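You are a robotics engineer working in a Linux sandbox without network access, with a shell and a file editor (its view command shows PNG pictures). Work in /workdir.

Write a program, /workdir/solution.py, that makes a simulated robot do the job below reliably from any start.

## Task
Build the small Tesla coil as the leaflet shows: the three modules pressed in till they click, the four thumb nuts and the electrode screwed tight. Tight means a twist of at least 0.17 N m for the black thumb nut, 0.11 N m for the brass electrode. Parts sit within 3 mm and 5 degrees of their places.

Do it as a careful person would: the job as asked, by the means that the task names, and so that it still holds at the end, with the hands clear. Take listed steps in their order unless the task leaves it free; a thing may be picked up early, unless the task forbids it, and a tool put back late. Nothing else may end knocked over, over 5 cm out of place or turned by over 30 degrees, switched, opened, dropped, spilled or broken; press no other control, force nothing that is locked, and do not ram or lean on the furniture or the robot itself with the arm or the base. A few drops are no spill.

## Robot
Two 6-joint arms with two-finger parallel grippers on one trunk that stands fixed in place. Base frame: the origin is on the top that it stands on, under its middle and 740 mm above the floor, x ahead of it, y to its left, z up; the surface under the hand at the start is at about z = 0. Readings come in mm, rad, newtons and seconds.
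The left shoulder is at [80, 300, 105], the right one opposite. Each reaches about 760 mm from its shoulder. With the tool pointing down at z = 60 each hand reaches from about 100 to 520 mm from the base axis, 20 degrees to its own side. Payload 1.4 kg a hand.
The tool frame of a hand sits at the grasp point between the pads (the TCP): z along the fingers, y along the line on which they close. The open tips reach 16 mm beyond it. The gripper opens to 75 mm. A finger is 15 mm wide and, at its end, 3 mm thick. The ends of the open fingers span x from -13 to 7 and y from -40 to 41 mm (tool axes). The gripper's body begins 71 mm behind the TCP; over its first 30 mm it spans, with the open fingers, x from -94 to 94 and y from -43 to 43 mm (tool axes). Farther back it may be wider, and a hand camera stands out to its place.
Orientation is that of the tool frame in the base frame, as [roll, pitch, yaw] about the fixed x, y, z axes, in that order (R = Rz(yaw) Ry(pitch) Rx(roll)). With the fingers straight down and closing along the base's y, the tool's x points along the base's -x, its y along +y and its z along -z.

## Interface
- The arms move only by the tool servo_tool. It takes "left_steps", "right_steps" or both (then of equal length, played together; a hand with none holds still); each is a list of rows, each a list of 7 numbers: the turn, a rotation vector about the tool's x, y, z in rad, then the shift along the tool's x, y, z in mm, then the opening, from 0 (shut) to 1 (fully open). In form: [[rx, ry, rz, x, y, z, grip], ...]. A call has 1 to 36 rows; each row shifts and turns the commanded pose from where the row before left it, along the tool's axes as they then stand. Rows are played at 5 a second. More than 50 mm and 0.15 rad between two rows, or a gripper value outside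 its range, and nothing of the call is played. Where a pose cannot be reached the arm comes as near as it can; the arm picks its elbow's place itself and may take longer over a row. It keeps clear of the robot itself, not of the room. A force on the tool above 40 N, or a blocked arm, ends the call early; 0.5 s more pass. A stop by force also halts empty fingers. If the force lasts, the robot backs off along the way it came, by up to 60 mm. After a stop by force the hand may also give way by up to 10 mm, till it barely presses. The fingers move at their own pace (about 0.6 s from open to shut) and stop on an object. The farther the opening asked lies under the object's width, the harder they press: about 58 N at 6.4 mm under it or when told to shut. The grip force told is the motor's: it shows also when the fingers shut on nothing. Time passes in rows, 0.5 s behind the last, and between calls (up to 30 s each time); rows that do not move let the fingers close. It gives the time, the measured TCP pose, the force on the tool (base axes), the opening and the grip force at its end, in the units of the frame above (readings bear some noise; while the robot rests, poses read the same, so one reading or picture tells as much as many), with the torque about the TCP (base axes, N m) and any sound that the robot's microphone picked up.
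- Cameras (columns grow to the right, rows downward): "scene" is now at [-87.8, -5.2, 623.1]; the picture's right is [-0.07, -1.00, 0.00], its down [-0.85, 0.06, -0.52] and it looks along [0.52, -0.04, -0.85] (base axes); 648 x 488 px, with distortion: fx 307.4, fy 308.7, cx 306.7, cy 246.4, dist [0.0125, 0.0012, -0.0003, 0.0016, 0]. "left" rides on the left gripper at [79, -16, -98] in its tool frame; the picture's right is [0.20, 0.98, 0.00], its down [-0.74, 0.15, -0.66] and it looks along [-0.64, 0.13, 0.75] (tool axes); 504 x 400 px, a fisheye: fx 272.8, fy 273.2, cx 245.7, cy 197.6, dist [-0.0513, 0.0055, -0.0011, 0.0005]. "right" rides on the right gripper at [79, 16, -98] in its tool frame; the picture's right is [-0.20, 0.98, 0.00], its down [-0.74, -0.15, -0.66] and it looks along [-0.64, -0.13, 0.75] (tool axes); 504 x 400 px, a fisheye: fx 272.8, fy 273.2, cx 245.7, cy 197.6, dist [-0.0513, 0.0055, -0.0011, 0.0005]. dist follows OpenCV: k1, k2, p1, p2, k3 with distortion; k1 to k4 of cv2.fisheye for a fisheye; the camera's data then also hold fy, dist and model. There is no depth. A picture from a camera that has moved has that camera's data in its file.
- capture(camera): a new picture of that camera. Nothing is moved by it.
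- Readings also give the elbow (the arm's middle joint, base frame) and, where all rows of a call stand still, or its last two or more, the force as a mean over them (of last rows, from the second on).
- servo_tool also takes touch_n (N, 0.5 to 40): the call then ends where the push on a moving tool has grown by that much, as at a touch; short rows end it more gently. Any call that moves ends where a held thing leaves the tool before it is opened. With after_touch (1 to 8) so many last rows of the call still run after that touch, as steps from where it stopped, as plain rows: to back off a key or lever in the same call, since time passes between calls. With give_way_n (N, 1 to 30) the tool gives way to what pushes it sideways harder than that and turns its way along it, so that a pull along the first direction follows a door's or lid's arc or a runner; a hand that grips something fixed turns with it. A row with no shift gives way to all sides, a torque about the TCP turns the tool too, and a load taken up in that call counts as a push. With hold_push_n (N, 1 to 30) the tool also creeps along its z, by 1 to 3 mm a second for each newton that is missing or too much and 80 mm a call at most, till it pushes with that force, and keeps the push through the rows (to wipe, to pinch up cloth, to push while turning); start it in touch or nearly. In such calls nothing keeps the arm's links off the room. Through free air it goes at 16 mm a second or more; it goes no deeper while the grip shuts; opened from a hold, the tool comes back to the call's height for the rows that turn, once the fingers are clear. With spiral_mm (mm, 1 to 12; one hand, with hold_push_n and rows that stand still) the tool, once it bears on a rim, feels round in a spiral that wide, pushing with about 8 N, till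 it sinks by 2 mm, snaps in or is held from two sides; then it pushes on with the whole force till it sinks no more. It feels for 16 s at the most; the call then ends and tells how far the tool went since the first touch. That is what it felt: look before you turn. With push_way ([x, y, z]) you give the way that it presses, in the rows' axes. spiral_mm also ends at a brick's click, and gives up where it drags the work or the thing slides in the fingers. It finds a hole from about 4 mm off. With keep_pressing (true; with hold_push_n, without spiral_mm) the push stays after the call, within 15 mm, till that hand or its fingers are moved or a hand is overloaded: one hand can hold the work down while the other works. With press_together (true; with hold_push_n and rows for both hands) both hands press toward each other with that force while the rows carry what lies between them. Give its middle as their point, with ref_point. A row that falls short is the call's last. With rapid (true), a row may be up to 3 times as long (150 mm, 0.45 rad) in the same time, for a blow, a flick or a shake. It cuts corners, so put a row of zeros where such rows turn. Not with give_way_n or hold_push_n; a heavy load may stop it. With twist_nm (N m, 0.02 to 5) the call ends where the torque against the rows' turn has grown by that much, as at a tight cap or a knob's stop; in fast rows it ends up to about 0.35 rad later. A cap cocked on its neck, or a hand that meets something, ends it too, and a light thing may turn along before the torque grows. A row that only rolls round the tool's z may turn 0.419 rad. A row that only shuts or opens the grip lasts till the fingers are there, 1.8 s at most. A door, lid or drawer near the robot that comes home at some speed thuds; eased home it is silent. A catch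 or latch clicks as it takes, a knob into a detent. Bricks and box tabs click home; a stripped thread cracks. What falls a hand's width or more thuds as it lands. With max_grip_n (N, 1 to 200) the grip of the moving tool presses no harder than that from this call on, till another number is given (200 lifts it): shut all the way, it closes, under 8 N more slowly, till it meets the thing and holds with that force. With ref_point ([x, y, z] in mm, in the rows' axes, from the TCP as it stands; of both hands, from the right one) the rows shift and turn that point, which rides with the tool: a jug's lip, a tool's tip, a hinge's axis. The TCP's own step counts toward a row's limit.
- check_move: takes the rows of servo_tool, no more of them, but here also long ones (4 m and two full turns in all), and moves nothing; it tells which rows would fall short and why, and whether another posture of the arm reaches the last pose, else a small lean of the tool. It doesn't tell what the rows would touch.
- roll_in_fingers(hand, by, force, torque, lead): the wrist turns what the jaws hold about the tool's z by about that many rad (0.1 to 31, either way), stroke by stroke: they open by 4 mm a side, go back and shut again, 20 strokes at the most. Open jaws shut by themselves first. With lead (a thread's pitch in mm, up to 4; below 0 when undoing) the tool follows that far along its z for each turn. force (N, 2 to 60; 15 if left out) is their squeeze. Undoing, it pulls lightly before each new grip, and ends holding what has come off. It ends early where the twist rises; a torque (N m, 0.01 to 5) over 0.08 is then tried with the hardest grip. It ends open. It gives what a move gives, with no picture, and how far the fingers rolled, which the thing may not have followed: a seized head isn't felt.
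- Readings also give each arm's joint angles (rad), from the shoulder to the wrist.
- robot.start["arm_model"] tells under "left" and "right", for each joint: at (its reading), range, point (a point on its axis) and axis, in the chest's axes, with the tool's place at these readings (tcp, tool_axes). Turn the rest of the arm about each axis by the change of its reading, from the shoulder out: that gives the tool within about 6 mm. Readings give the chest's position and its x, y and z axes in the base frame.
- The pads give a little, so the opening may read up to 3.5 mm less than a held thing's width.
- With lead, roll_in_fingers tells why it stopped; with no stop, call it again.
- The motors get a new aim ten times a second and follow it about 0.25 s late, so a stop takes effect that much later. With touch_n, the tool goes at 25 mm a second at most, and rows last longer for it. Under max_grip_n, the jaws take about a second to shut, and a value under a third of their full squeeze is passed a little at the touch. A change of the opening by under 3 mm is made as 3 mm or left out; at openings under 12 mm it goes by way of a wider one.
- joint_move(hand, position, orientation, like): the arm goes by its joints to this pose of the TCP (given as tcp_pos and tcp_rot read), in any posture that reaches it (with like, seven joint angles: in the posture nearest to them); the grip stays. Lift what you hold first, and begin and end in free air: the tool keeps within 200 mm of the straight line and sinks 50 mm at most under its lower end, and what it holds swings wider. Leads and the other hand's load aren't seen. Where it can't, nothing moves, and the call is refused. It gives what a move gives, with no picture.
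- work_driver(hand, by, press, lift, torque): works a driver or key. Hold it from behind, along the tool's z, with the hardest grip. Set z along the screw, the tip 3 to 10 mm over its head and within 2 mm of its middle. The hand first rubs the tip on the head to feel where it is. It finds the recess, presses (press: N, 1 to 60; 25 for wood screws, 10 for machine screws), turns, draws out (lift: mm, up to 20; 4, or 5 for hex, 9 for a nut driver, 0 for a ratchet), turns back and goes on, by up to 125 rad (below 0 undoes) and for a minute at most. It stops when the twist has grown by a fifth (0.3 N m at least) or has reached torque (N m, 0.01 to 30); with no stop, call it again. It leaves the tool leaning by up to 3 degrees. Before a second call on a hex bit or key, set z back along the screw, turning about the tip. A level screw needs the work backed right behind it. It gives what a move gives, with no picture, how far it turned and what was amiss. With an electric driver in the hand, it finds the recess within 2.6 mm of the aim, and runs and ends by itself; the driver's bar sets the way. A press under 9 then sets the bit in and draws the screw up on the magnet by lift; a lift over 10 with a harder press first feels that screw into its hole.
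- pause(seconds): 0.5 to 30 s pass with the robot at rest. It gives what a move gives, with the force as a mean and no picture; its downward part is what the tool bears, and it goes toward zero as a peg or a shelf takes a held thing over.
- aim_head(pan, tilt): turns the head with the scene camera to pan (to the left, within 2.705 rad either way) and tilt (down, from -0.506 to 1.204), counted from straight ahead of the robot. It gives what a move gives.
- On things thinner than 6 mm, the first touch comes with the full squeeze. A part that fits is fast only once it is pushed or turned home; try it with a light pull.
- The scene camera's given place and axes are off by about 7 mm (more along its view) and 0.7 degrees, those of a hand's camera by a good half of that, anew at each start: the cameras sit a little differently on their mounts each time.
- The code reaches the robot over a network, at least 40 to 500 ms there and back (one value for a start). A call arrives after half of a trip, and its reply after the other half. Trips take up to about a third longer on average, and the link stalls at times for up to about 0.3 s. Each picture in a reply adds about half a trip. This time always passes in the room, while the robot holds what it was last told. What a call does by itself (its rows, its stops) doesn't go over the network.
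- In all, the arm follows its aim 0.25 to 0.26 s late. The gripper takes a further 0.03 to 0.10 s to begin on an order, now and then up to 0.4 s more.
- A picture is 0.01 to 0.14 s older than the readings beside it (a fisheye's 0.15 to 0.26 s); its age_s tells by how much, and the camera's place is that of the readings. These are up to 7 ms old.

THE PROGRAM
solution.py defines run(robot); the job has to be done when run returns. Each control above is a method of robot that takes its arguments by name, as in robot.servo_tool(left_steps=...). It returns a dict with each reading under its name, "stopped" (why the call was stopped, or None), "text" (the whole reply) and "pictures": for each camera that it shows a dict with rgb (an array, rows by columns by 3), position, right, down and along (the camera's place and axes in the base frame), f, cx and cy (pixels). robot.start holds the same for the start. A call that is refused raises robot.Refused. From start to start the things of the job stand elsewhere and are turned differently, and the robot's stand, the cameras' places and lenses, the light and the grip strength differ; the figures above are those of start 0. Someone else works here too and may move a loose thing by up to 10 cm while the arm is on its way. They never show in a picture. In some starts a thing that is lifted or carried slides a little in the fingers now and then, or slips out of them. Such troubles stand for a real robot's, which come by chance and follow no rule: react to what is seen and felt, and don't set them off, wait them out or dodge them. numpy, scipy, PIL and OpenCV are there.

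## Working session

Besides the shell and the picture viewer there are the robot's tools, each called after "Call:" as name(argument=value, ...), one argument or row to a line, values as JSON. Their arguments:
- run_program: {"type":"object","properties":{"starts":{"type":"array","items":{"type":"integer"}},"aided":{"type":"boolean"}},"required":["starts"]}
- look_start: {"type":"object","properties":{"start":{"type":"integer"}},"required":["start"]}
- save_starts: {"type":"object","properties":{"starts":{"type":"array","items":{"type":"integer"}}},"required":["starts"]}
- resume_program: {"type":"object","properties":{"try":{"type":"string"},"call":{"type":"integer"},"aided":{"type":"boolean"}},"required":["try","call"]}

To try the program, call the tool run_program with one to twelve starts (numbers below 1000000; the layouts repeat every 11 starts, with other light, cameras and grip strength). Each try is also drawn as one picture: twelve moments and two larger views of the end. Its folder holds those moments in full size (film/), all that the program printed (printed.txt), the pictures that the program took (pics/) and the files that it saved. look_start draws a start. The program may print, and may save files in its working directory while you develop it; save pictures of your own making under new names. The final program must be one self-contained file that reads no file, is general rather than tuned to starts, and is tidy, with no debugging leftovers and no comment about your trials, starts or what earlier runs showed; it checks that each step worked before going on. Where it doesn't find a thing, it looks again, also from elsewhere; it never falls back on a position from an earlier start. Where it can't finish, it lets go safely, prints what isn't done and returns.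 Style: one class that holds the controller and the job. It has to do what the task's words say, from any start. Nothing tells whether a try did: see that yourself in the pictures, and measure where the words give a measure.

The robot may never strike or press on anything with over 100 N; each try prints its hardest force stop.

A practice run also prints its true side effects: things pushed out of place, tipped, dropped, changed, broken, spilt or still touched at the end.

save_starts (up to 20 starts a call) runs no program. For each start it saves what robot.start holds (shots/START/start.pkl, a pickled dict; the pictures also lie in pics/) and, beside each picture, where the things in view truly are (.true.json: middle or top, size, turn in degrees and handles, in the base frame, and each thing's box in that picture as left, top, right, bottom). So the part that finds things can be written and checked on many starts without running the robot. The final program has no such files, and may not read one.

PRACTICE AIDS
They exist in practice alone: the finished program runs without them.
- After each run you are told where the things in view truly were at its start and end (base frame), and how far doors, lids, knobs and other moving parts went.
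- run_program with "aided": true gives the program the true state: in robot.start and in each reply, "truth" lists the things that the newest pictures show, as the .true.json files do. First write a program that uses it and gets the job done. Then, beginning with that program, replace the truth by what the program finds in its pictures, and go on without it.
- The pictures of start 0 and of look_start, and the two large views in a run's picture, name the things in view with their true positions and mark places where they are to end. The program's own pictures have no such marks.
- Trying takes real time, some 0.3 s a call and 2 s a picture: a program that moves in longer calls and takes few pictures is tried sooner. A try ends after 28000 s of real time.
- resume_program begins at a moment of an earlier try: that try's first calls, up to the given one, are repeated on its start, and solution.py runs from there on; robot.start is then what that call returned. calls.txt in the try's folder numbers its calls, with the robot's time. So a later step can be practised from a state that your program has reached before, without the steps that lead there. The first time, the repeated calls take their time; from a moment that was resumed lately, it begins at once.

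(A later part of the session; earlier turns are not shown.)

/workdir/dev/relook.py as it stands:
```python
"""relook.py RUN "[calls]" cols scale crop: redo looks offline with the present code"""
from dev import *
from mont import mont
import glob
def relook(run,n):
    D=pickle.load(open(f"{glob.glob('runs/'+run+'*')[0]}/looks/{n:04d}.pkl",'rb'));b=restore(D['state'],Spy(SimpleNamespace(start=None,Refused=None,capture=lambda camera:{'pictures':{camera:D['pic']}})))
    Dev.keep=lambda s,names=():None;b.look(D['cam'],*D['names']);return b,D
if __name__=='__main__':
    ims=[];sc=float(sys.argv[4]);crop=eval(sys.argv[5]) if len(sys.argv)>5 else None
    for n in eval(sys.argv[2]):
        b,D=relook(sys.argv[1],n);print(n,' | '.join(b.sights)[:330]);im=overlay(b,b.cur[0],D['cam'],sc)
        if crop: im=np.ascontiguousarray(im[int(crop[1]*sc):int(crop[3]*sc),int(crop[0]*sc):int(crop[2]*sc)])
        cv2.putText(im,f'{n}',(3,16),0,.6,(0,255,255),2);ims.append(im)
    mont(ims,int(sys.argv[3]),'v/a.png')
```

```bash
cd /workdir; awk '/===== fill 1 /{p=1} p' runs/028_start3/log.txt | cut -c1-290 | sed -n '1,38p'; cat dev/multi.py
```

```text
#57 t118 ===== fill 1 tank [-0.1 -0.2 0.3] real 4.0min 
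#58 t118 LOOK scene : bri!NO m0.22 n168 s1.4 [9.4 -10.9 0.1] | bri!NO m0.23 n168 s1.5 [-9.8 11.0 -0.0]
#58 t118 PLAN bridge ('right', '1.4', 'lean', 0, 'w', 30, '[79 -1 114 69 2 -34]', '[24 7 101 73 2 110]') 0.4s
#59 t126 servo r 11  d [-198.7 108.1 -8.8][0.7 -0.8 18.9] miss [0.1 -2.4 2.2] F [0 0 1] M [-0.06 0.01 0.07] w 52.0 g 0.0 
#60 t126 LOOK right bridge : rig m0.81 n116 s0.4 [0.0 0.0 -0.0][-0.0 -0.0 -0.0] | bri!NO m0.21 n257 s1.0 [-2.9 9.3 -0.1][0.1 0.0 -0.0] | bri~W!NO m0.20 n254 s0.3 [2.2 -5.2 0.0][0.0 -0.0 0.4] | bas m0.55 n228 s3.4 [0.8 2.2 1.6][0.2 -0.2 0.0] | rac!NO m0.12 n72 s0.0 [0.0 0.0 0.0]
#60 t126 Setback: the bridge is not where it was.
#61 t129 servo r 3  d [0.3 1.3 23.8][0.0 0.0 0.0] miss [-0.0 1.3 -1.2] F [0 -1 -2] M [0.02 -0.03 0.00] w 52.0 g 0.0 
#62 t136 servo r 32  d [160.3 -204.7 310.1][74.5 -48.2 -94.1] miss [-0.2 -2.5 -3.5] F [0 1 -3] M [0.00 -0.02 -0.01] w 52.0 g 0.2 
#63 t136 LOOK scene : 
#63 t136 SEARCH missing [] found [('bridge', '[127 -101 0]')]
#64 t136 LOOK scene : bri!NO m0.22 n168 s1.5 [-4.7 12.6 -0.1] | bri!NO m0.24 n168 s0.0 [-0.2 0.1 0.0]
#64 t136 PLAN bridge ('right', '1.5', 'lean', 10, 'w', 30, '[78 -7 118 62 -4 -34]', '[34 10 95 70 -7 -60]') 0.3s
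#65 t148 servo r 31  d [-166.6 221.3 -331.9][-64.5 41.9 98.0] miss [4.1 5.3 3.8] F [-0 0 1] M [-0.02 0.02 -0.02] w 52.0 g 0.0 
#66 t148 LOOK right bridge : rig m0.79 n104 s0.3 [0.0 -0.0 0.0][-0.0 -0.0 0.0] | bri m0.26 n251 s0.7 [5.2 -1.3 -0.1][0.1 0.0 1.3] | bri~W m0.26 n247 s0.6 [6.6 -0.8 -0.1][0.1 0.0 1.5] | bas m0.48 n137 s3.6 [0.7 3.0 1.2][0.3 -0.2 0.1] | rac!NO m0.08 n89 s0.1 [0.0 -0.0 0.0]
#67 t150 servo r 2 {'touch_n': 15} d [0.7 -8.6 -17.5][-0.9 0.4 1.6] miss [-0.3 -1.2 -0.6] F [0 3 1] M [-0.04 -0.02 -0.02] w 52.0 g 0.1 
#68 t150 LOOK right bridge : rig m0.78 n100 s0.3 [0.0 0.0 0.0][-0.0 -0.0 -0.0] | bri m0.27 n256 s1.0 [0.6 0.9 -0.1][0.1 0.0 -0.1] | bri~W m0.26 n262 s0.4 [0.7 1.0 -0.1][0.1 0.0 -0.3] | bas m0.45 n124 s0.7 [0.1 -0.1 0.2][0.1 -0.0 -0.0] | rac!NO m0.07 n83 s0.0 [-0.0 0.0 -0.0]
#69 t153 servo r 2 {'touch_n': 15} d [1.8 2.4 -24.3][0.7 0.0 -0.2] miss [1.2 0.5 0.1] F [-1 -1 1] M [-0.03 -0.03 -0.03] w 52.0 g 0.1 
#70 t153 LOOK right bridge : rig m0.78 n119 s0.4 [0.0 0.0 0.0][-0.0 -0.0 -0.0] | bri m0.36 n313 s1.4 [-0.4 0.6 -0.4][-0.2 -0.1 -0.1] | bri~W m0.37 n315 s1.5 [-0.6 0.8 -0.7][-0.2 -0.1 -0.2] | bas m0.42 n80 s0.7 [0.2 -0.1 0.2][0.0 -0.0 -0.0] | rac!NO m0.05 n80 s0.1 [-0.0 0.0 -0.0]
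#71 t155 servo r 1 {'touch_n': 15} d [-1.7 -1.1 -1.7][0.1 -0.2 0.4] miss [-0.0 -1.0 -1.2] F [1 2 1] M [-0.06 0.04 0.04] w 52.0 g 0.1 
#72 t156 servo r 1 {'touch_n': 15} d [-0.7 2.2 1.7][-0.2 0.2 -0.5] miss [-0.7 1.2 0.5] F [-1 -3 -2] M [0.04 -0.03 0.03] w 52.0 g 0.2 
#73 t157 servo r 1 {'touch_n': 15} d [0.5 -1.2 -0.6][-0.1 -0.0 -0.2] miss [-0.2 -0.0 -0.1] F [0 1 1] M [-0.02 0.00 -0.01] w 52.0 g 0.1 
#74 t158 servo r 1 {'max_grip_n': 200} d [-0.3 0.0 0.0][-0.1 -0.0 0.0] miss [-0.3 0.0 0.0] F [0 -0 -0] M [-0.02 -0.01 -0.01] w 29.4 g 52.9 
#75 t159 servo r 2  d [0.7 -2.5 37.7][-0.0 0.1 0.1] miss [0.4 -2.4 -1.3] F [-0 -0 -2] M [0.03 0.00 0.02] w 29.4 g 52.8 
#76 t163 servo r 17  d [148.8 -15.9 144.8][16.9 -14.9 -14.6] miss [-53.5 32.3 131.4] F [1 0 0] M [-0.03 0.00 -0.02] w 0.0 g 25.8 {'stopped': 'stopped in row 8 (right hand): the held thing left the tool; the commanded pose is now the measured one'}
#76 t163 Setback: the bridge slipped out of the fingers.
#77 t165 servo r 3  d [0.3 -0.5 25.0][0.1 -0.1 0.1] miss [0.2 -0.4 0.2] F [-2 -2 -3] M [0.06 -0.03 0.00] w 14.0 g 0.1 
#78 t170 servo r 21  d [18.7 -190.2 172.8][57.0 -25.1 -78.5] miss [0.7 2.0 -1.4] F [1 2 -2] M [-0.04 0.01 -0.05] w 14.0 g 0.0 
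#79 t170 LOOK scene : 
#79 t170 SEARCH missing ['bridge'] found []
#80 t174 servo l 8  d [-45.9 -137.2 1.5][-0.6 0.0 -39.9] miss [-0.5 -1.4 -1.3] F [0 0 -4] M [0.02 0.03 -0.02] w 74.9 g 0.0 
#81 t177 servo r 8  d [-49.8 145.6 0.6][0.9 -0.6 40.0] miss [0.7 -0.1 -0.6] F [1 -1 -3] M [0.01 -0.02 0.01] w 14.0 g 0.0 
#82 t177 LOOK scene : 
#82 t177 SEARCH missing ['bridge'] found []
#83 t182 servo l 14  d [14.5 187.6 3.3][-1.8 -1.1 53.1] miss [-0.2 3.2 0.9] F [1 -2 1] M [0.00 -0.13 0.08] w 74.9 g 0.1 
#84 t186 servo r 14  d [14.7 -202.6 2.7][0.4 0.1 -52.4] miss [-2.7 -5.1 2.2] F [1 1 -0] M [0.03 -0.01 -0.05] w 14.0 g 0.0 
#85 t186 LOOK scene : 
#85 t186 SEARCH missing [] found [('bridge', '[-28 -278 0]')]
#86 t186 LOOK scene : bri!NO m0.16 n172 s0.5 [1.0 3.2 -0.0] | bri!NO m0.16 n168 s0.8 [1.4 3.3 -0.0] | nut3!NO m0.08 n42 s0.0 [-0.0 -0.0 0.0]
"""multi.py cols scale crop RUN:call[:r|:a] ... (r = redo with the present code, a = no overlay)"""
from relook import *
ims=[];sc=float(sys.argv[2]);crop=eval(sys.argv[3])
for a in sys.argv[4:]:
    run,n,*m=a.split(':');n=int(n)
    if m==['r']: b,D=relook(run,n);print(a,' | '.join(b.sights)[:250])
    else: D=pickle.load(open(f"{glob.glob('runs/'+run+'*')[0]}/looks/{n:04d}.pkl",'rb'));b=restore(D['after'])
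    im=overlay(b,make_view(D['pic']),D['cam'],sc,['none'] if m==['a'] else None)
    if crop: im=np.ascontiguousarray(im[int(crop[1]*sc):int(crop[3]*sc),int(crop[0]*sc):int(crop[2]*sc)])
    cv2.putText(im,a,(3,16),0,.6,(0,255,255),2);ims.append(im)
mont(ims,int(sys.argv[1]),'v/a.png')
```

```bash
cd /workdir; ls; wc -l dev/src/*.py; nproc; cat solution.py
```

```text
dev
pics
runs
shots
solution.py
start0
v
  509 dev/src/a_vis.py
  234 dev/src/b_parts.py
  291 dev/src/c_filter.py
  146 dev/src/d_motion.py
  321 dev/src/e_job.py
  180 dev/src/f_screw.py
 1681 total
2
import sys; sys.path.insert(0,'/workdir/dev')
from dev import *
def run(robot):
    begin(robot).go()
```

```bash
cd /workdir; cat dev/src/a_vis.py dev/src/b_parts.py
```

```text
"""Builds the small Tesla coil of the leaflet with two soft arms.

Every thing is a model of blocks and tubes whose edges are fitted to the pictures. One Kalman filter holds the
poses of the things, of the cameras and the errors of the arms' readings. Lengths are in mm, angles in rad.
"""
from collections import namedtuple
from contextlib import suppress
from functools import cache, lru_cache
from itertools import groupby, product
from types import SimpleNamespace

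import cv2
import numpy as np
from scipy.sparse.csgraph import dijkstra
from scipy.spatial.transform import Rotation

# ---------------------------------------------------------------- frames


def frame(position=(0, 0, 0), turn=(0, 0, 0)):
    """A 4 x 4 pose from a position and a rotation vector."""
    pose = np.eye(4)
    pose[:3, :3] = cv2.Rodrigues(np.array(turn, float))[0]
    pose[:3, 3] = position
    return pose


def flat(x, y, z=0.0, yaw=0.0):
    return frame((x, y, z), (0, 0, yaw))


def inverse(pose):
    out = np.eye(4)
    out[:3, :3] = pose[:3, :3].T
    out[:3, 3] = -out[:3, :3] @ pose[:3, 3]
    return out


def carry(pose, points):
    return np.asarray(points, float) @ pose[:3, :3].T + pose[:3, 3]


def carry_many(poses, points):
    return points @ np.swapaxes(poses[..., :3, :3], -1, -2) + poses[..., None, :3, 3]


def turn_of(pose):
    return Rotation.from_matrix(pose[:3, :3]).as_rotvec()


def yaw_of(pose):
    return np.arctan2(pose[1, 0] - pose[0, 1], pose[0, 0] + pose[1, 1])


def nudge(pose, step, about=None):
    """The pose shifted by step[:3] and turned by step[3:] about a point (its origin), in outer axes."""
    about = pose[:3, 3] if about is None else about
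    return frame(about + step[:3], step[3:]) @ frame(-about) @ pose


def gap(pose, origin):
    """The step by which nudge takes origin to pose."""
    return np.r_[pose[:3, 3] - origin[:3, 3], turn_of(pose @ inverse(origin))]


def span(step):
    """The size of a step, with a turn counted by how far it moves a point 150 mm away."""
    return np.linalg.norm(step * (1, 1, 1, 150, 150, 150))


def raised(pose, height):
    return flat(0, 0, height) @ pose


def thinned(legs):
    """The poses of some legs of a way in one list, without those that lie close to the last."""
    poses = []
    for leg in legs:
        for pose in leg[:-1]:
            if not poses or span(gap(pose, poses[-1]) * (1, 1, 1, 2, 2, 2)) > 20:
                poses.append(pose)
        poses.append(leg[-1])
    return poses


def cross_matrix(v):
    return np.array([(0, -v[2], v[1]), (v[2], 0, -v[0]), (-v[1], v[0], 0)])


def wrap(angle):
    return (angle + np.pi) % (2 * np.pi) - np.pi


def unit(vectors):
    return vectors / (np.linalg.norm(vectors, axis=-1, keepdims=True) + 1e-12)


# ---------------------------------------------------------------- solids

Block = namedtuple("Block", "corners colour")
Tube = namedtuple("Tube", "x y z0 z1 radius bore colour")
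Ring = namedtuple("Ring", Tube._fields)  # the torus that fills such a tube
BLOCK_FACES = np.array([(0, 3, 2, 1), (4, 5, 6, 7), (0, 1, 5, 4), (1, 2, 6, 5), (2, 3, 7, 6), (3, 0, 4, 7)])
BLOCK_EDGES = np.array([(k + s, (k + 1) % 4 + s) for s in (0, 4) for k in range(4)] + [(k, k + 4) for k in range(4)])
TABLE, WALL = np.array((100.0, 132.0, 113.0)), np.array((225.0, 222.0, 220.0))
WORK_AREA = np.array([(-40, -700), (680, 700)])
UNSEEN = (np.nan,) * 3  # the colour of a solid that hides things but gives no edges


def wedge(z0, low, z1, high, colour):
    """A block between two level rectangles, each (x0, x1, y0, y1)."""
    corners = [(r[i], r[j], z) for z, r in ((z0, low), (z1, high)) for i, j in ((0, 2), (1, 2), (1, 3), (0, 3))]
    return Block(np.array(corners, float), colour)


def box(x, y, z0, z1, length, width, colour):
    rect = (x - length / 2, x + length / 2, y - width / 2, y + width / 2)
    return wedge(z0, rect, z1, rect, colour)


def placed(solid, pose):
    """A solid of an upright body, in the frame in which that body has this pose."""
    if isinstance(solid, Block):
        return solid._replace(corners=carry(pose, solid.corners))
    x, y, z = carry(pose, (solid.x, solid.y, 0))
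    return solid._replace(x=x, y=y, z0=solid.z0 + z, z1=solid.z1 + z)


def shape(*solids, pitch=0.0):
    """Packs blocks and tubes for ray casting; pitch is that of a pattern which repeats along x."""
    blocks = [s for s in solids if isinstance(s, Block)]
    tubes, rings = ([s for s in solids if isinstance(s, sort)] for sort in (Tube, Ring))
    corners = np.array([b.corners for b in blocks]).reshape(-1, 8, 3)
    quads = corners[:, BLOCK_FACES]
    normals = unit(np.cross(quads[:, :, 2] - quads[:, :, 0], quads[:, :, 3] - quads[:, :, 1]))
    sizes = np.array([t[:6] for t in tubes + rings], float).reshape(-1, 6)
    ends = [corners.reshape(-1, 3)] + [[(x - r, y - r, z0), (x + r, y + r, z1)] for x, y, z0, z1, r, _ in sizes]
    low, high = np.vstack(ends).min(0), np.vstack(ends).max(0)
    return SimpleNamespace(corners=corners, normals=normals, offsets=(normals * quads.mean(2)).sum(-1), rounds=sizes,
                           tubes=sizes[:len(tubes)], rings=sizes[len(tubes):],
                           colours=np.array([s.colour for s in blocks + tubes + rings], float), low=low, high=high,
                           middle=(low + high) / 2, reach=np.linalg.norm(high - low) / 2 + 1, cloud=None, pitch=pitch,
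                           solids=solids)


def distance_to(body, points):
    """About how far points in the body's frame lie outside it (below 0: inside)."""
    parts = []
    if len(body.corners):
        parts.append((points @ body.normals.reshape(-1, 3).T - body.offsets.ravel()).reshape(len(points), -1, 6).max(2))
    if len(body.rounds):
        x, y, z0, z1, radius, bore = body.rounds.T
        out = np.hypot(points[:, :1] - x, points[:, 1:2] - y)
        height = np.maximum(z0 - points[:, 2:], points[:, 2:] - z1)
        parts.append(np.maximum(np.maximum(out - radius, np.where(bore > 0, bore - out, -np.inf)), height))
    return np.hstack(parts).min(1)


def distance_between(first, first_pose, second, second_pose, enough=30.0):
    """About how far apart two bodies are; anything over enough is told as enough."""
    least = enough
    relative = inverse(first_pose) @ second_pose
    if np.linalg.norm(carry(relative, second.middle) - first.middle) > first.reach + second.reach + enough:
        return least
    for solid, other, pose in ((first, second, relative), (second, first, inverse(relative))):
        if other.cloud is None:
            other.cloud = outline(other, np.array((500.0, 0, 0)), max(3.0, other.reach / 16))[0]
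        points = carry(pose, other.cloud)
        points = points[((points > solid.low - least) & (points < solid.high + least)).all(1)]
        if len(points):
            least = min(least, distance_to(solid, points).min())
    return least


def cast_shape(body, eye, rays):
    """For rays from the eye (in the body's frame): distance to the body, the solid that is met and its normal."""
    count = np.arange(len(rays))
    distances, normals = [], []
    if len(body.corners):
        slope = np.einsum("nk,bfk->nbf", rays, body.normals) + 1e-12
        times = (body.offsets - body.normals @ eye) / slope
        entries = np.where(slope < 0, times, -np.inf)
        entry, leave = entries.max(2), np.where(slope > 0, times, np.inf).min(2)
        distances.append(np.where((entry < leave) & (entry > 0), entry, np.inf))
        normals.append(body.normals[np.arange(len(body.corners)), entries.argmax(2)])
    if len(body.tubes):
        x, y, z0, z1, radius, bore = body.tubes.T
        ex, ey = eye[0] - x, eye[1] - y
        dx, dy, dz = rays[:, :1], rays[:, 1:2], rays[:, 2:] + 1e-12
        level = dx * dx + dy * dy + 1e-12
        nearest = -(ex * dx + ey * dy) / level
        miss = ex * ex + ey * ey - nearest * nearest * level
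        outer = np.sqrt(np.maximum(radius * radius - miss, 0) / level)
        inner = np.sqrt(np.maximum(bore * bore - miss, 0) / level)
        cap_in = np.minimum((z0 - eye[2]) / dz, (z1 - eye[2]) / dz)
        cap_out = np.maximum((z0 - eye[2]) / dz, (z1 - eye[2]) / dz)
        entry, leave = np.maximum(nearest - outer, cap_in), np.minimum(nearest + outer, cap_out)
        in_bore = np.abs(entry - nearest) < inner
        entry = np.where(in_bore, nearest + inner, entry)
        distances.append(np.where((entry < leave) & (entry > 0), entry, np.inf))
        on_cap = entry == cap_in
        wall = unit(np.stack([ex + entry * dx, ey + entry * dy, 0 * entry], -1)) * np.where(in_bore, -1, 1)[..., None]
        normals.append(np.where(on_cap[..., None], -np.sign(dz)[..., None] * np.array((0, 0, 1)), wall))
    for x, y, z0, z1, radius, bore in body.rings:
        start = eye - (x, y, (z0 + z1) / 2)
        far = np.full((len(rays), 1), max(np.linalg.norm(start) - radius, 0))
        for _ in range(30):
            points = start + far * rays
            out = points - (radius + bore) / 2 * unit(points * (1, 1, 0))
            left = np.linalg.norm(out, axis=1, keepdims=True) - (z1 - z0) / 2 + 0.1
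            far = np.minimum(far + left, 1e4)
        distances.append(np.where(left < 0.05, far, np.inf))
        normals.append(unit(out)[:, None])
    distances, normals = np.hstack(distances), np.hstack(normals)
    first = distances.argmin(1)
    return distances[count, first], first, normals[count, first]


def cast(scene, eye, rays):
    """Distance, shaded colour and owner (-1: none) of what the rays meet in a list of (shape, pose)."""
    distance, owner = np.full(len(rays), np.inf), np.full(len(rays), -1)
    ground = eye[:2] + rays[:, :2] * eye[2] / np.maximum(-rays[:, 2:], 1e-3)
    colour = np.where(((ground > WORK_AREA[0] - 60) & (ground < WORK_AREA[1] + 60)).all(1, keepdims=True), TABLE, WALL)
    for index, (body, pose) in enumerate(scene):
        toward = carry(pose, body.middle) - eye
        near = np.flatnonzero(toward @ toward - np.maximum(rays @ toward, 0) ** 2 < body.reach ** 2)
        if len(near):
            far, solid, normal = cast_shape(body, carry(inverse(pose), eye), rays[near] @ pose[:3, :3])
            hit = far < distance[near]
            light = 0.6 + 0.4 * np.maximum(normal[hit] @ pose[2, :3], 0)
            distance[near[hit]], owner[near[hit]] = far[hit], index
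            colour[near[hit]] = body.colours[solid[hit]] * light[:, None]
    return distance, colour, owner


def outline(body, eye, spacing):
    """Points and tangents along a body's edges and silhouettes, in its own frame."""
    points, tangents = [], []
    lines = [pair for corners in body.corners for pair in corners[BLOCK_EDGES]]
    for x, y, z0, z1, radius, bore in body.tubes:
        for r in (radius, bore):
            angle = np.linspace(0, 2 * np.pi, int(6.28 * r / spacing) + 8, endpoint=False)
            for z in (z0, z1) if r else ():
                points.append(np.c_[x + r * np.cos(angle), y + r * np.sin(angle), z + 0 * angle])
                tangents.append(np.c_[-np.sin(angle), np.cos(angle), 0 * angle])
        away = np.hypot(eye[0] - x, eye[1] - y)
        for side in (-1, 1) if away > radius else ():
            angle = np.arctan2(eye[1] - y, eye[0] - x) + side * np.arccos(radius / away)
            lines.append(np.array([(x + radius * np.cos(angle), y + radius * np.sin(angle), z) for z in (z0, z1)]))
    for (x, y, z0, z1, radius, bore), side in product(body.rings, (-1, 1)):
        angle = np.linspace(0, 2 * np.pi, int(6.28 * radius / spacing), endpoint=False)
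        outward, thick = np.c_[np.cos(angle), np.sin(angle), 0 * angle], (z1 - z0) / 2
        core = (x, y, z0 + thick) + (radius - thick) * outward
        out, up = ((eye - core) * outward).sum(1), eye[2] - core[:, 2]
        graze = (np.arctan2(up, out) + side * np.arccos(thick / np.maximum(np.hypot(out, up), thick)))[:, None]
        points.append(core + thick * (np.cos(graze) * outward + np.sin(graze) * (0, 0, 1)))
        tangents.append(unit(np.gradient(points[-1], axis=0)))
    for start, end in lines:
        count = int(np.linalg.norm(end - start) / spacing - 0.13)
        if count:
            points.append(start + (end - start) * ((np.arange(count) + 1) / (count + 1))[:, None])
            tangents.append(np.tile(unit(end - start), (count, 1)))
    return np.vstack(points), np.vstack(tangents)


# ---------------------------------------------------------------- pictures


def make_view(picture):
    """A picture with its lens and told pose; the colours are balanced on the table's green."""
    rgb = picture["rgb"].astype(np.float32)
    red, green, blue = cv2.split(cv2.blur(rgb, (5, 5)))
    table = (green > 1.2 * red) & (green > 1.08 * blue) & (green > 45)
    if table.sum() > 3000:
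        rgb *= np.clip(TABLE / np.median(rgb[table], axis=0), 0.6, 2.4).astype(np.float32)
    pose = np.eye(4)
    pose[:3, :3] = Rotation.from_matrix(np.array([picture[k] for k in ("right", "down", "along")]).T).as_matrix()
    pose[:3, 3] = picture["position"]
    return SimpleNamespace(rgb=rgb, pose=pose, focal=np.array([picture["f"], picture["fy"]]), slopes={},
                           centre=np.array([picture["cx"], picture["cy"]]), dist=np.array(picture["dist"]),
                           fisheye=picture["model"] == "fisheye")


def project(view, points):
    """Pixels of points given in the camera's frame."""
    x, y, z = np.moveaxis(points, -1, 0)
    k = view.dist
    if view.fisheye:
        radius = np.hypot(x, y) + 1e-12
        angle = np.minimum(np.arctan2(radius, z), 1.5)
        a = angle * angle
        scale = angle * (1 + a * (k[0] + a * (k[1] + a * (k[2] + a * k[3])))) / radius
        u, v = x * scale, y * scale
    else:
        x, y = x / np.maximum(z, 1), y / np.maximum(z, 1)
        a = x * x + y * y
        scale = 1 + a * (k[0] + a * (k[1] + a * k[4]))
        u = x * scale + 2 * k[2] * x * y + k[3] * (a + 2 * x * x)
        v = y * scale + k[2] * (a + 2 * y * y) + 2 * k[3] * x * y
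    return np.stack([u, v], -1) * view.focal + view.centre


def sight_lines(view, pixels):
    """Unit rays through pixels, in the camera's frame."""
    plain = (np.array(pixels, float).reshape(-1, 1, 2) - view.centre) / view.focal
    undistort = cv2.fisheye.undistortPoints if view.fisheye else cv2.undistortPoints
    plain = undistort(plain, np.eye(3), view.dist).reshape(-1, 2)
    return unit(np.c_[plain, np.ones(len(plain))])


def in_picture(view, pixels, margin=3):
    height, width = view.rgb.shape[:2]
    inside = ((pixels >= margin) & (pixels < (width - 1 - margin, height - 1 - margin))).all(-1)
    if view.fisheye:
        inside &= np.linalg.norm((pixels - view.centre) / view.focal, axis=-1) < 0.97
    return inside


def read_at(image, pixels):
    grid = pixels.reshape(-1, pixels.shape[-2], 2).astype(np.float32)
    image = np.atleast_3d(image)
    values = [cv2.remap(image[..., k:k + 4], grid, None, cv2.INTER_LINEAR) for k in range(0, image.shape[2], 4)]
    return np.dstack(values).reshape(*pixels.shape[:-1], -1)
< truncated lines 324-485 >
...ye) / view.focal[0] + body.reach / 10
    points = random.uniform(body.low - margin, body.high + margin, (320, 3))
    rays = unit(carry(pose, points) - eye)
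    _, colours, owner = cast([(body, pose)], eye, rays)
    blurred = unit(rays + 1.6 / view.focal[0] * np.vstack([camera[:3, :2].T, -camera[:3, :2].T])[:, None])
    inside, around = owner == 0, (cast([(body, pose)], eye, blurred.reshape(-1, 3))[2].reshape(4, -1) < 0).all(0) & (owner < 0)
    for scale, count in ((1, 90), (0.3, 40)):
        poses = nudged_many(pose, random.normal(size=(count, 6)) * sigmas * scale)
        seen = read_at(clutter, project(view, carry_many(inverse(camera) @ poses, points)))
        likeness = np.exp(-((seen[:, inside, :3] - tint(colours[inside])) ** 2).sum(-1) / (2 * 0.35 ** 2))
        covered = (likeness * seen[:, inside, 3]).sum(1) / np.maximum(seen[:, inside, 4].sum(1), 0.7 * inside.sum() + 1)
        score = covered * (1 - seen[:, around, 3].mean(1)) ** 1.5
        pose = poses[score.argmax()]
    return score.max(), pose


def greenness(colours):
    """From 0 to 1: how much colours look like the table's, in light or shade."""
    return np.exp(-((tint(colours) - tint(TABLE))[..., :2] ** 2).sum(-1) ** 2 / 0.17 ** 4)


def tint(colours):
    """Colours as two hue ratios and a lightly weighted brightness."""
    red, green, blue = np.moveaxis(np.log(np.maximum(colours, 0) + 14.0), -1, 0)
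    return np.stack([np.tanh(red - green), np.tanh(blue - green), 0.1 * (red + green + blue)], -1)


# ---------------------------------------------------------------- the kit

WHITE, GREY, BLACK, STEEL = (225, 225, 222), (140, 143, 152), (45, 45, 47), (270, 268, 262)
YELLOW, BLUE, RED, BROWN = (205, 170, 32), (45, 95, 195), (205, 55, 50), (135, 77, 52)
SLATE, BRASS, COPPER, WOOD = (70, 82, 112), (150, 120, 48), (240, 130, 60), (165, 130, 82)
MIRROR, CHROME = (95, 125, 105), (205, 205, 205)
RODS = [(74, 59), (-74, 59), (74, -59), (-74, -59)]
ROD_TOP, PLATE_TOP, SOCKET_FLOOR, SOCKET_RIM = 81.0, 14.0, 21.0, 27.5
SOCKETS = {"driver": (0, -34), "tank": (34, 16), "bridge": (-32, 16)}
PITCH = 1.0
HOVER, STAND_OFF = 22.0, 85.0  # how far a hand stays over a thing, or beside it, before it closes in
PEGS = [(0, -75), (0, -25), (0, 25), (0, 75)]


def socket(name, length, width, colour):
    x, y = SOCKETS[name]
    walls = [box(x + side * (length / 2 - 1.35), y, 17, SOCKET_RIM, 2.7, width, colour) for side in (-1, 1)]
    walls += [box(x, y + side * (width / 2 - 1.35), 17, SOCKET_RIM, length, 2.7, colour) for side in (-1, 1)]
    return *walls, box(x, y, 17, SOCKET_FLOOR, length - 3, width - 3, tuple(0.7 * np.array(colour)))


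def rod(z0, z1, radius, colour, x=0, y=0):
    return Tube(x, y, z0, z1, radius, 0, colour)


def spot(z, radius, colour, x=0, y=0):
    """A hole as it looks from above."""
    return rod(z - 0.1, z + 0.05, radius, colour, x, y)


def kind(solids, colour, radius, height, turn=0.0, widths=(), band=(0, 0), count=1, pitch=0.0):
    """A kind of thing: its model; its main colour over that radius at that height; the turn after which it looks
    the same (0: round); its widths along x and y where it is gripped, and the heights between which that is."""
    body = shape(*solids, pitch=pitch)
    return SimpleNamespace(body=body, colour=colour, radius=radius, height=height, turn=turn, widths=widths,
                           tips=band[0], top=band[1], rise=body.high[2] - band[0] + HOVER, count=count)


KINDS = {
    "base": kind([box(0, 0, 4, PLATE_TOP, 180, 150, SLATE), box(0, 0, 13, 17.2, 124, 104, (35, 35, 35)),
                  box(0, -64, 13, 14.2, 56.6, 13.6, YELLOW), *socket("bridge", 52, 36, GREY),
                  *socket("tank", 46, 28, YELLOW), *socket("driver", 36, 26, BLUE),
                  *[rod(62, ROD_TOP, 2.9, STEEL, *at) for at in RODS],
                  *[rod(PLATE_TOP, 62, 2.9, (105, 130, 140), *at) for at in RODS]], SLATE, 100, 14, 2 * np.pi),
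    "deck": kind([box(0, 0, 0, 5.2, 180, 150, BROWN), *[spot(5.2, 3.4, (35, 28, 22), *at) for at in RODS],
                  rod(5, 11, 22.5, WHITE), rod(11, 31, 15.7, WHITE)], BROWN, 90, 5, np.pi, (31.4, 31.4), (13.5, 31)),
    "rack": kind([box(0, 0, 0, 10, 44, 200, WOOD), *[rod(10, 22, 2.6, WOOD, *at) for at in PEGS]], WOOD, 60, 10, np.pi),
    "toroid": kind([Ring(0, 0, 0, 28, 52, 24, CHROME), rod(13, 15, 24.5, CHROME), spot(15, 3.2, (10, 10, 10))],
                   (190, 190, 188), 50, 20, 0, (28, 28), (5, 15)),
    "secondary": kind([rod(0, 8.5, 18.7, WHITE), rod(8.5, 112, 18.7, COPPER), rod(112, 120.5, 18.7, WHITE),
                       rod(120.5, 144.5, 2.7, STEEL)], (170, 85, 30), 25, 60, 0, (37.5, 37.5), (78, 112)),
    "primary": kind([Tube(0, 0, 0, 34, 25.2, 22.9, WHITE), Tube(0, 0, 7, 27.6, 28.2, 25.2, RED)],
                    (150, 30, 30), 28, 17, 0, (56.5, 56.5), (11, 27.6)),
    "tank": kind([box(0, 0, 4, 34, 40, 22, YELLOW)], (190, 160, 25), 20, 22, np.pi, (40, 22), (17, 34)),
    "driver": kind([box(0, 0, 4, 26, 30, 20, BLUE)], (25, 70, 170), 16, 17, np.pi, (30, 20), (14, 26)),
    "bridge": kind([box(0, 0, 4, 14, 46, 30, (22, 22, 22)), box(0, 0, 14, 33.9, 45.9, 29.9, MIRROR),
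                    *[box(x, 0, 33.8, 34, 1.6, 30, (200, 200, 200)) for x in (-22.2, 22.2)],
                    *[box(x, 0, 33.8, 33.95, 3.95, 30, (15, 15, 15)) for x in (-19.42, 19.42)],
                    box(0, 0, 33.8, 34, 34.9, 30, (120, 120, 120))], (110, 112, 115), 22, 26, np.pi, (46, 30), (17, 34), pitch=5.55),
    "insulator": kind([rod(0, 48, 9, WHITE), spot(48, 3.2, (50, 48, 45))], (190, 190, 185), 11, 30, 0, (18, 18), (28, 48), 4),
    "electrode": kind([rod(0, 23.6, 8.8, BRASS), rod(23.6, 38, 1.9, (220, 165, 45)), rod(38, 42.5, 4, (220, 165, 45))],
                      (115, 90, 22), 11, 17, 0, (18, 18), (11, 23.6)),
    "collar": kind([rod(0, 12, 11, BRASS), spot(12, 3.7, (30, 25, 10))], (140, 108, 28), 11, 9, 0, (22, 22), (1.5, 12)),
    "nut": kind([rod(0, 13.2, 12.1, (58, 58, 60)), spot(13.2, 2.9, (8, 8, 8))], (40, 40, 42), 13, 9, 0, (24.4, 24.4), (3.5, 13.2), 4),
    "leaflet": kind([wedge(0, (-210, 210, -96, 96), 265, (-210, 210, -1, 1), (330, 328, 315))], (205, 203, 195), 130, 130, np.pi),
}
NAMES = ["leaflet"] + [name if spec.count == 1 else f"{name} {k + 1}"
                       for name, spec in KINDS.items() if name != "leaflet" for k in range(spec.count)]


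def kind_of(name):
    return name.split()[0]


def alike(name, pose):
    """The poses in which a thing looks as it does in this one."""
    return [pose @ flat(0, 0, 0, spin) for spin in np.arange(0, 6.28, KINDS[kind_of(name)].turn or np.pi / 12)]


def spun_like(name, pose, model):
    """Of all poses in which a thing looks as it does in this one, that nearest to the model."""
    turn, spin = KINDS[kind_of(name)].turn, yaw_of(inverse(pose) @ model)
    return pose @ flat(0, 0, 0, turn * round(spin / turn) if turn else spin)


# A seat: where a kind of thing goes on its parent; how far over it the foot meets the parent; how far over it the
# thing rests before it is screwed down, and the twist to which that is done.
Seat = namedtuple("Seat", "kind parent local entry thread twist step", defaults=(0.0, 0.0, None))
SEATS = [seat._replace(step=step) for step, seat in enumerate([
    *[Seat(name, "base", flat(*at, 17.6), 10) for name, at in SOCKETS.items()],
    *[Seat("insulator", "base", flat(*at, PLATE_TOP), ROD_TOP - PLATE_TOP) for at in RODS],
    Seat("deck", "base", flat(0, 0, 62), ROD_TOP - 62),
    *[Seat("nut", "base", flat(*at, 67), ROD_TOP - 67, 6, 0.34) for at in RODS],
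    Seat("primary", "deck", flat(0, 0, 5.2), 25.8),
    Seat("secondary", "deck", flat(0, 0, 11), 20),
    Seat("collar", "secondary", flat(0, 0, 120.5), 24),
    Seat("toroid", "secondary", flat(0, 0, 119.5), 12),
    Seat("electrode", "secondary", flat(0, 0, 134.5), 10, 4, 0.22),
])]
STORE = [Seat("insulator", "rack", flat(*peg, 10), 12) for peg in PEGS]

# ---------------------------------------------------------------- the robot

HANDS = ("left", "right")
DOWN = frame(turn=(0, np.pi, 0))
FULL_OPENING, FINGER_LENGTH = 75.0, 17.5


@lru_cache(200)
def fingers(opening):
    """The two fingers in the tool's frame, with the gripper's body behind them."""
    solids = [wedge(-101, (-94, 12, -80, 80), -62, (-70, 8, -80, 80), UNSEEN)]
    for side in (-1, 1):
        tip, knuckle, middle, root = [
            (x0, 5.5, *sorted((side * (opening / 2 + inner), side * (opening / 2 + outer))))
            for x0, inner, outer in ((-6.1, 0, 3.26), (-22.9, 0.36, 4.66), (-54.5, 2.6, 18.8), (-70, 4, 30))]
        solids += [wedge(-2.8, knuckle, 16, tip, BLACK), wedge(-38, middle, -2.8, knuckle, BLACK),
                   wedge(-62, root, -38, middle, UNSEEN)]
    return shape(*solids)


def wrist_and_camera(side):
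    """What else a hand can bump with, in the tool's frame."""
    return shape(rod(-200, -100, 38, UNSEEN, -44), box(85, -17 * side, -125, -86, 40, 36, UNSEEN),
                 box(30, -12 * side, -135, -105, 80, 26, UNSEEN))


def tool_turn(yaw, lean):
    """Fingers down and closing along y, then leant toward x, then turned about the vertical."""
    return flat(0, 0, 0, yaw) @ frame(turn=(0, -lean, 0)) @ DOWN


def read_arm(model, chest):
    """Link lengths and joint ranges of an arm, for the angles of arm_angles."""
    joints = [0, 1, 3, 4, 5, 6]
    points, axes = np.array(model["point"])[joints] + chest, np.array(model["axis"])[joints]
    tool = np.eye(4)
    tool[:3, :3], tool[:3, 3] = np.array(model["tool_axes"]).T, np.array(model["tcp"]) + chest
    wrist = points[5] + axes[5] * (axes[5] @ (points[4] - points[5]))
    arm = SimpleNamespace(foot=np.r_[points[0, :2], points[1, 2]], offset=np.hypot(*(points[1] - points[0])[:2]),
                          upper=np.linalg.norm(points[2] - points[1]), fore=np.linalg.norm(points[3] - points[2]),
                          drop=np.linalg.norm(wrist - points[3]), wrist=carry(inverse(tool), wrist))
    angles = arm_angles(arm, tool)
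    signs = np.sign([axis @ link[:3, k] for axis, link, k in zip(axes, arm_links(arm, angles), JOINT_AXES)])
    ends = (np.array(model["range"])[joints] - np.array(model["at"])[joints, None]) * signs[:, None] + angles[:, None]
    arm.low, arm.high = ends.min(1), ends.max(1)
    return arm


JOINT_AXES = (2, 1, 1, 1, 0, 2)


def arm_links(arm, angles):
    """The frames at the six joints and the tool's frame; at zero angles the arm points straight up."""
    shifts = (arm.foot, (arm.offset, 0, 0), (0, 0, arm.upper), (0, 0, arm.fore), (0, 0, arm.drop), (0, 0, 0))
    links = [np.eye(4)]
    for shift, axis, angle in zip(shifts, JOINT_AXES, angles):
        links.append(links[-1] @ frame(shift, np.eye(3)[axis] * angle))
    return links[1:] + [links[-1] @ frame(-arm.wrist)]


def arm_angles(arm, tool):
    """The joint angles (elbow up) that give a tool pose; the elbow's is 0 where the arm is too short."""
    wrist = carry(tool, arm.wrist) - arm.foot
    swing = np.arctan2(wrist[1], wrist[0])
    turned = flat(0, 0, 0, -swing)[:3, :3] @ tool[:3, :3]
    pitch = np.arctan2(turned[0, 2], turned[2, 2]) % (2 * np.pi)
    tilt, roll = -np.arcsin(np.clip(turned[1, 2], -1, 1)), np.arctan2(turned[1, 0], turned[1, 1])
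    out, up = np.hypot(*wrist[:2]) - arm.offset - arm.drop * np.sin(pitch), wrist[2] - arm.drop * np.cos(pitch)
    elbow = np.arccos(np.clip((out * out + up * up - arm.upper ** 2 - arm.fore ** 2) / (2 * arm.upper * arm.fore), -1, 1))
    shoulder = np.arctan2(out, up) - np.arctan2(arm.fore * np.sin(elbow), arm.upper + arm.fore * np.cos(elbow))
    return np.array([swing, shoulder, elbow, pitch - shoulder - elbow, tilt, roll])


def joint_room(arm, angles):
    """How far the nearest joint is from its end, or the elbow from being stretched."""
    return min((angles - arm.low).min(), (arm.high - angles).min(), (angles[2] - 0.3) / 2)


def detours(arm, start, end):
    """Postures by which an arm may go round things between two others: higher, leant outward or drawn back."""
    random = np.random.default_rng(0)
    for share in (0, 0.25, 0.5, 0.75, 1):
        tool = arm_links(arm, start + share * (end - start))[-1]
        across = np.cross(unit((tool[:3, 3] - arm.foot) * (1, 1, 0)), (0, 0, 1))
        for k in range(50 if 0 < share < 1 else 80):
            rise = 260 * random.uniform(0.2, 1) ** 2
            shift = np.r_[random.normal(size=2) * rise * random.uniform(0, 0.5), rise]
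            shift = shift if k % 5 else shift / 3 - rise * tool[:3, 2]
            via = arm_angles(arm, nudge(tool, np.r_[shift, across * random.uniform(0, 0.1 + rise / 220)]))
            if joint_room(arm, via) > 0.04:
                yield via


MAST = shape(rod(0, 12, 57, UNSEEN), box(0, 0, 0, 50, 76, 76, UNSEEN),
             wedge(50, (-30, 32, -28, 28), 420, (-140, -92, -22, 22), UNSEEN))
COLUMN = shape(rod(0, 90, 40, UNSEEN), rod(90, 160, 50, UNSEEN), box(0, 0, 0, 6, 76, 204, UNSEEN))
UPPER_ARM = shape(rod(-25, 300, 40, UNSEEN))
FOREARM = shape(box(-20, 0, -35, 270, 100, 76, UNSEEN))
WRIST = shape(box(-10, 0, -40, 110, 130, 84, UNSEEN))
TABLE_TOP = shape(box(300, 0, -60, 0, 1400, 2000, UNSEEN))
JOINT_LEVERS = np.array((350, 350, 350, 220, 180, 100))
RESTS = [(280, 300, 420, 0, 1.35), (230, 160, 420, -0.7, 1.35), (250, 345, 420, 0.2, 1.35)]  # x, y, z, yaw, lean
OUTLOOKS = [(-0.9, 0), (0, 0), (0.9, 0), (-1.3, -1.2), (0.3, -1.4), (-0.3, 1.4), (1.2, 1.2)]  # an arm's swing and its hand's roll


# A grip: the tool's pose in the thing's frame, the width gripped, the opening with which to come, and a cost.
Grip = namedtuple("Grip", "tool width opening cost")


def ring_grips():
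    """Grips across the toroid's tube, tilted so that the outer finger gets under it and the inner clears the plate."""
    for side, tilt, lean in product((-1, 1), np.radians((20, 26)), np.radians((-10, 0, 10, 20, 30))):
        turn = frame(turn=(side * tilt, 0, 0)) @ tool_turn(0, lean)
        overlap = min((14 * abs(turn[2, 1]) - 6 * abs(turn[2, 0]) - 1.2) / -turn[2, 2], 4)
        yield Grip(flat(0, -38 * side, 14) @ turn @ flat(0, 0, overlap - FINGER_LENGTH), 28, 41, 4 / overlap + abs(lean))


@cache
def grips(kind_name):
    """The ways to hold a kind of thing."""
    if kind_name == "toroid":
        return list(ring_grips())
    spec, found = KINDS[kind_name], []
    yaws = np.arange(0, np.pi, np.pi / (6 if kind_name == "deck" else 2)) if spec.turn else [0.0]
    for yaw, lean in product(yaws, np.radians((-24, -12, 0, 10, 20, 30, 40))):
        height = spec.tips + FINGER_LENGTH * np.cos(lean) + 6 * abs(np.sin(lean))
        touch = (16 + np.clip((height - spec.top) / np.cos(lean), -16, 12)) / 2  # the middle of the pads' touch, along z
        width = spec.widths[int(abs(np.cos(yaw)) > 0.7)]
        found.append(Grip(flat(0, 0, height, yaw) @ flat(-touch * np.sin(lean), 0) @ tool_turn(0, lean), width,
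                          min(width + 22, FULL_OPENING), 2 * abs(lean) + 0.3 * (width > min(spec.widths))))
    return found
```

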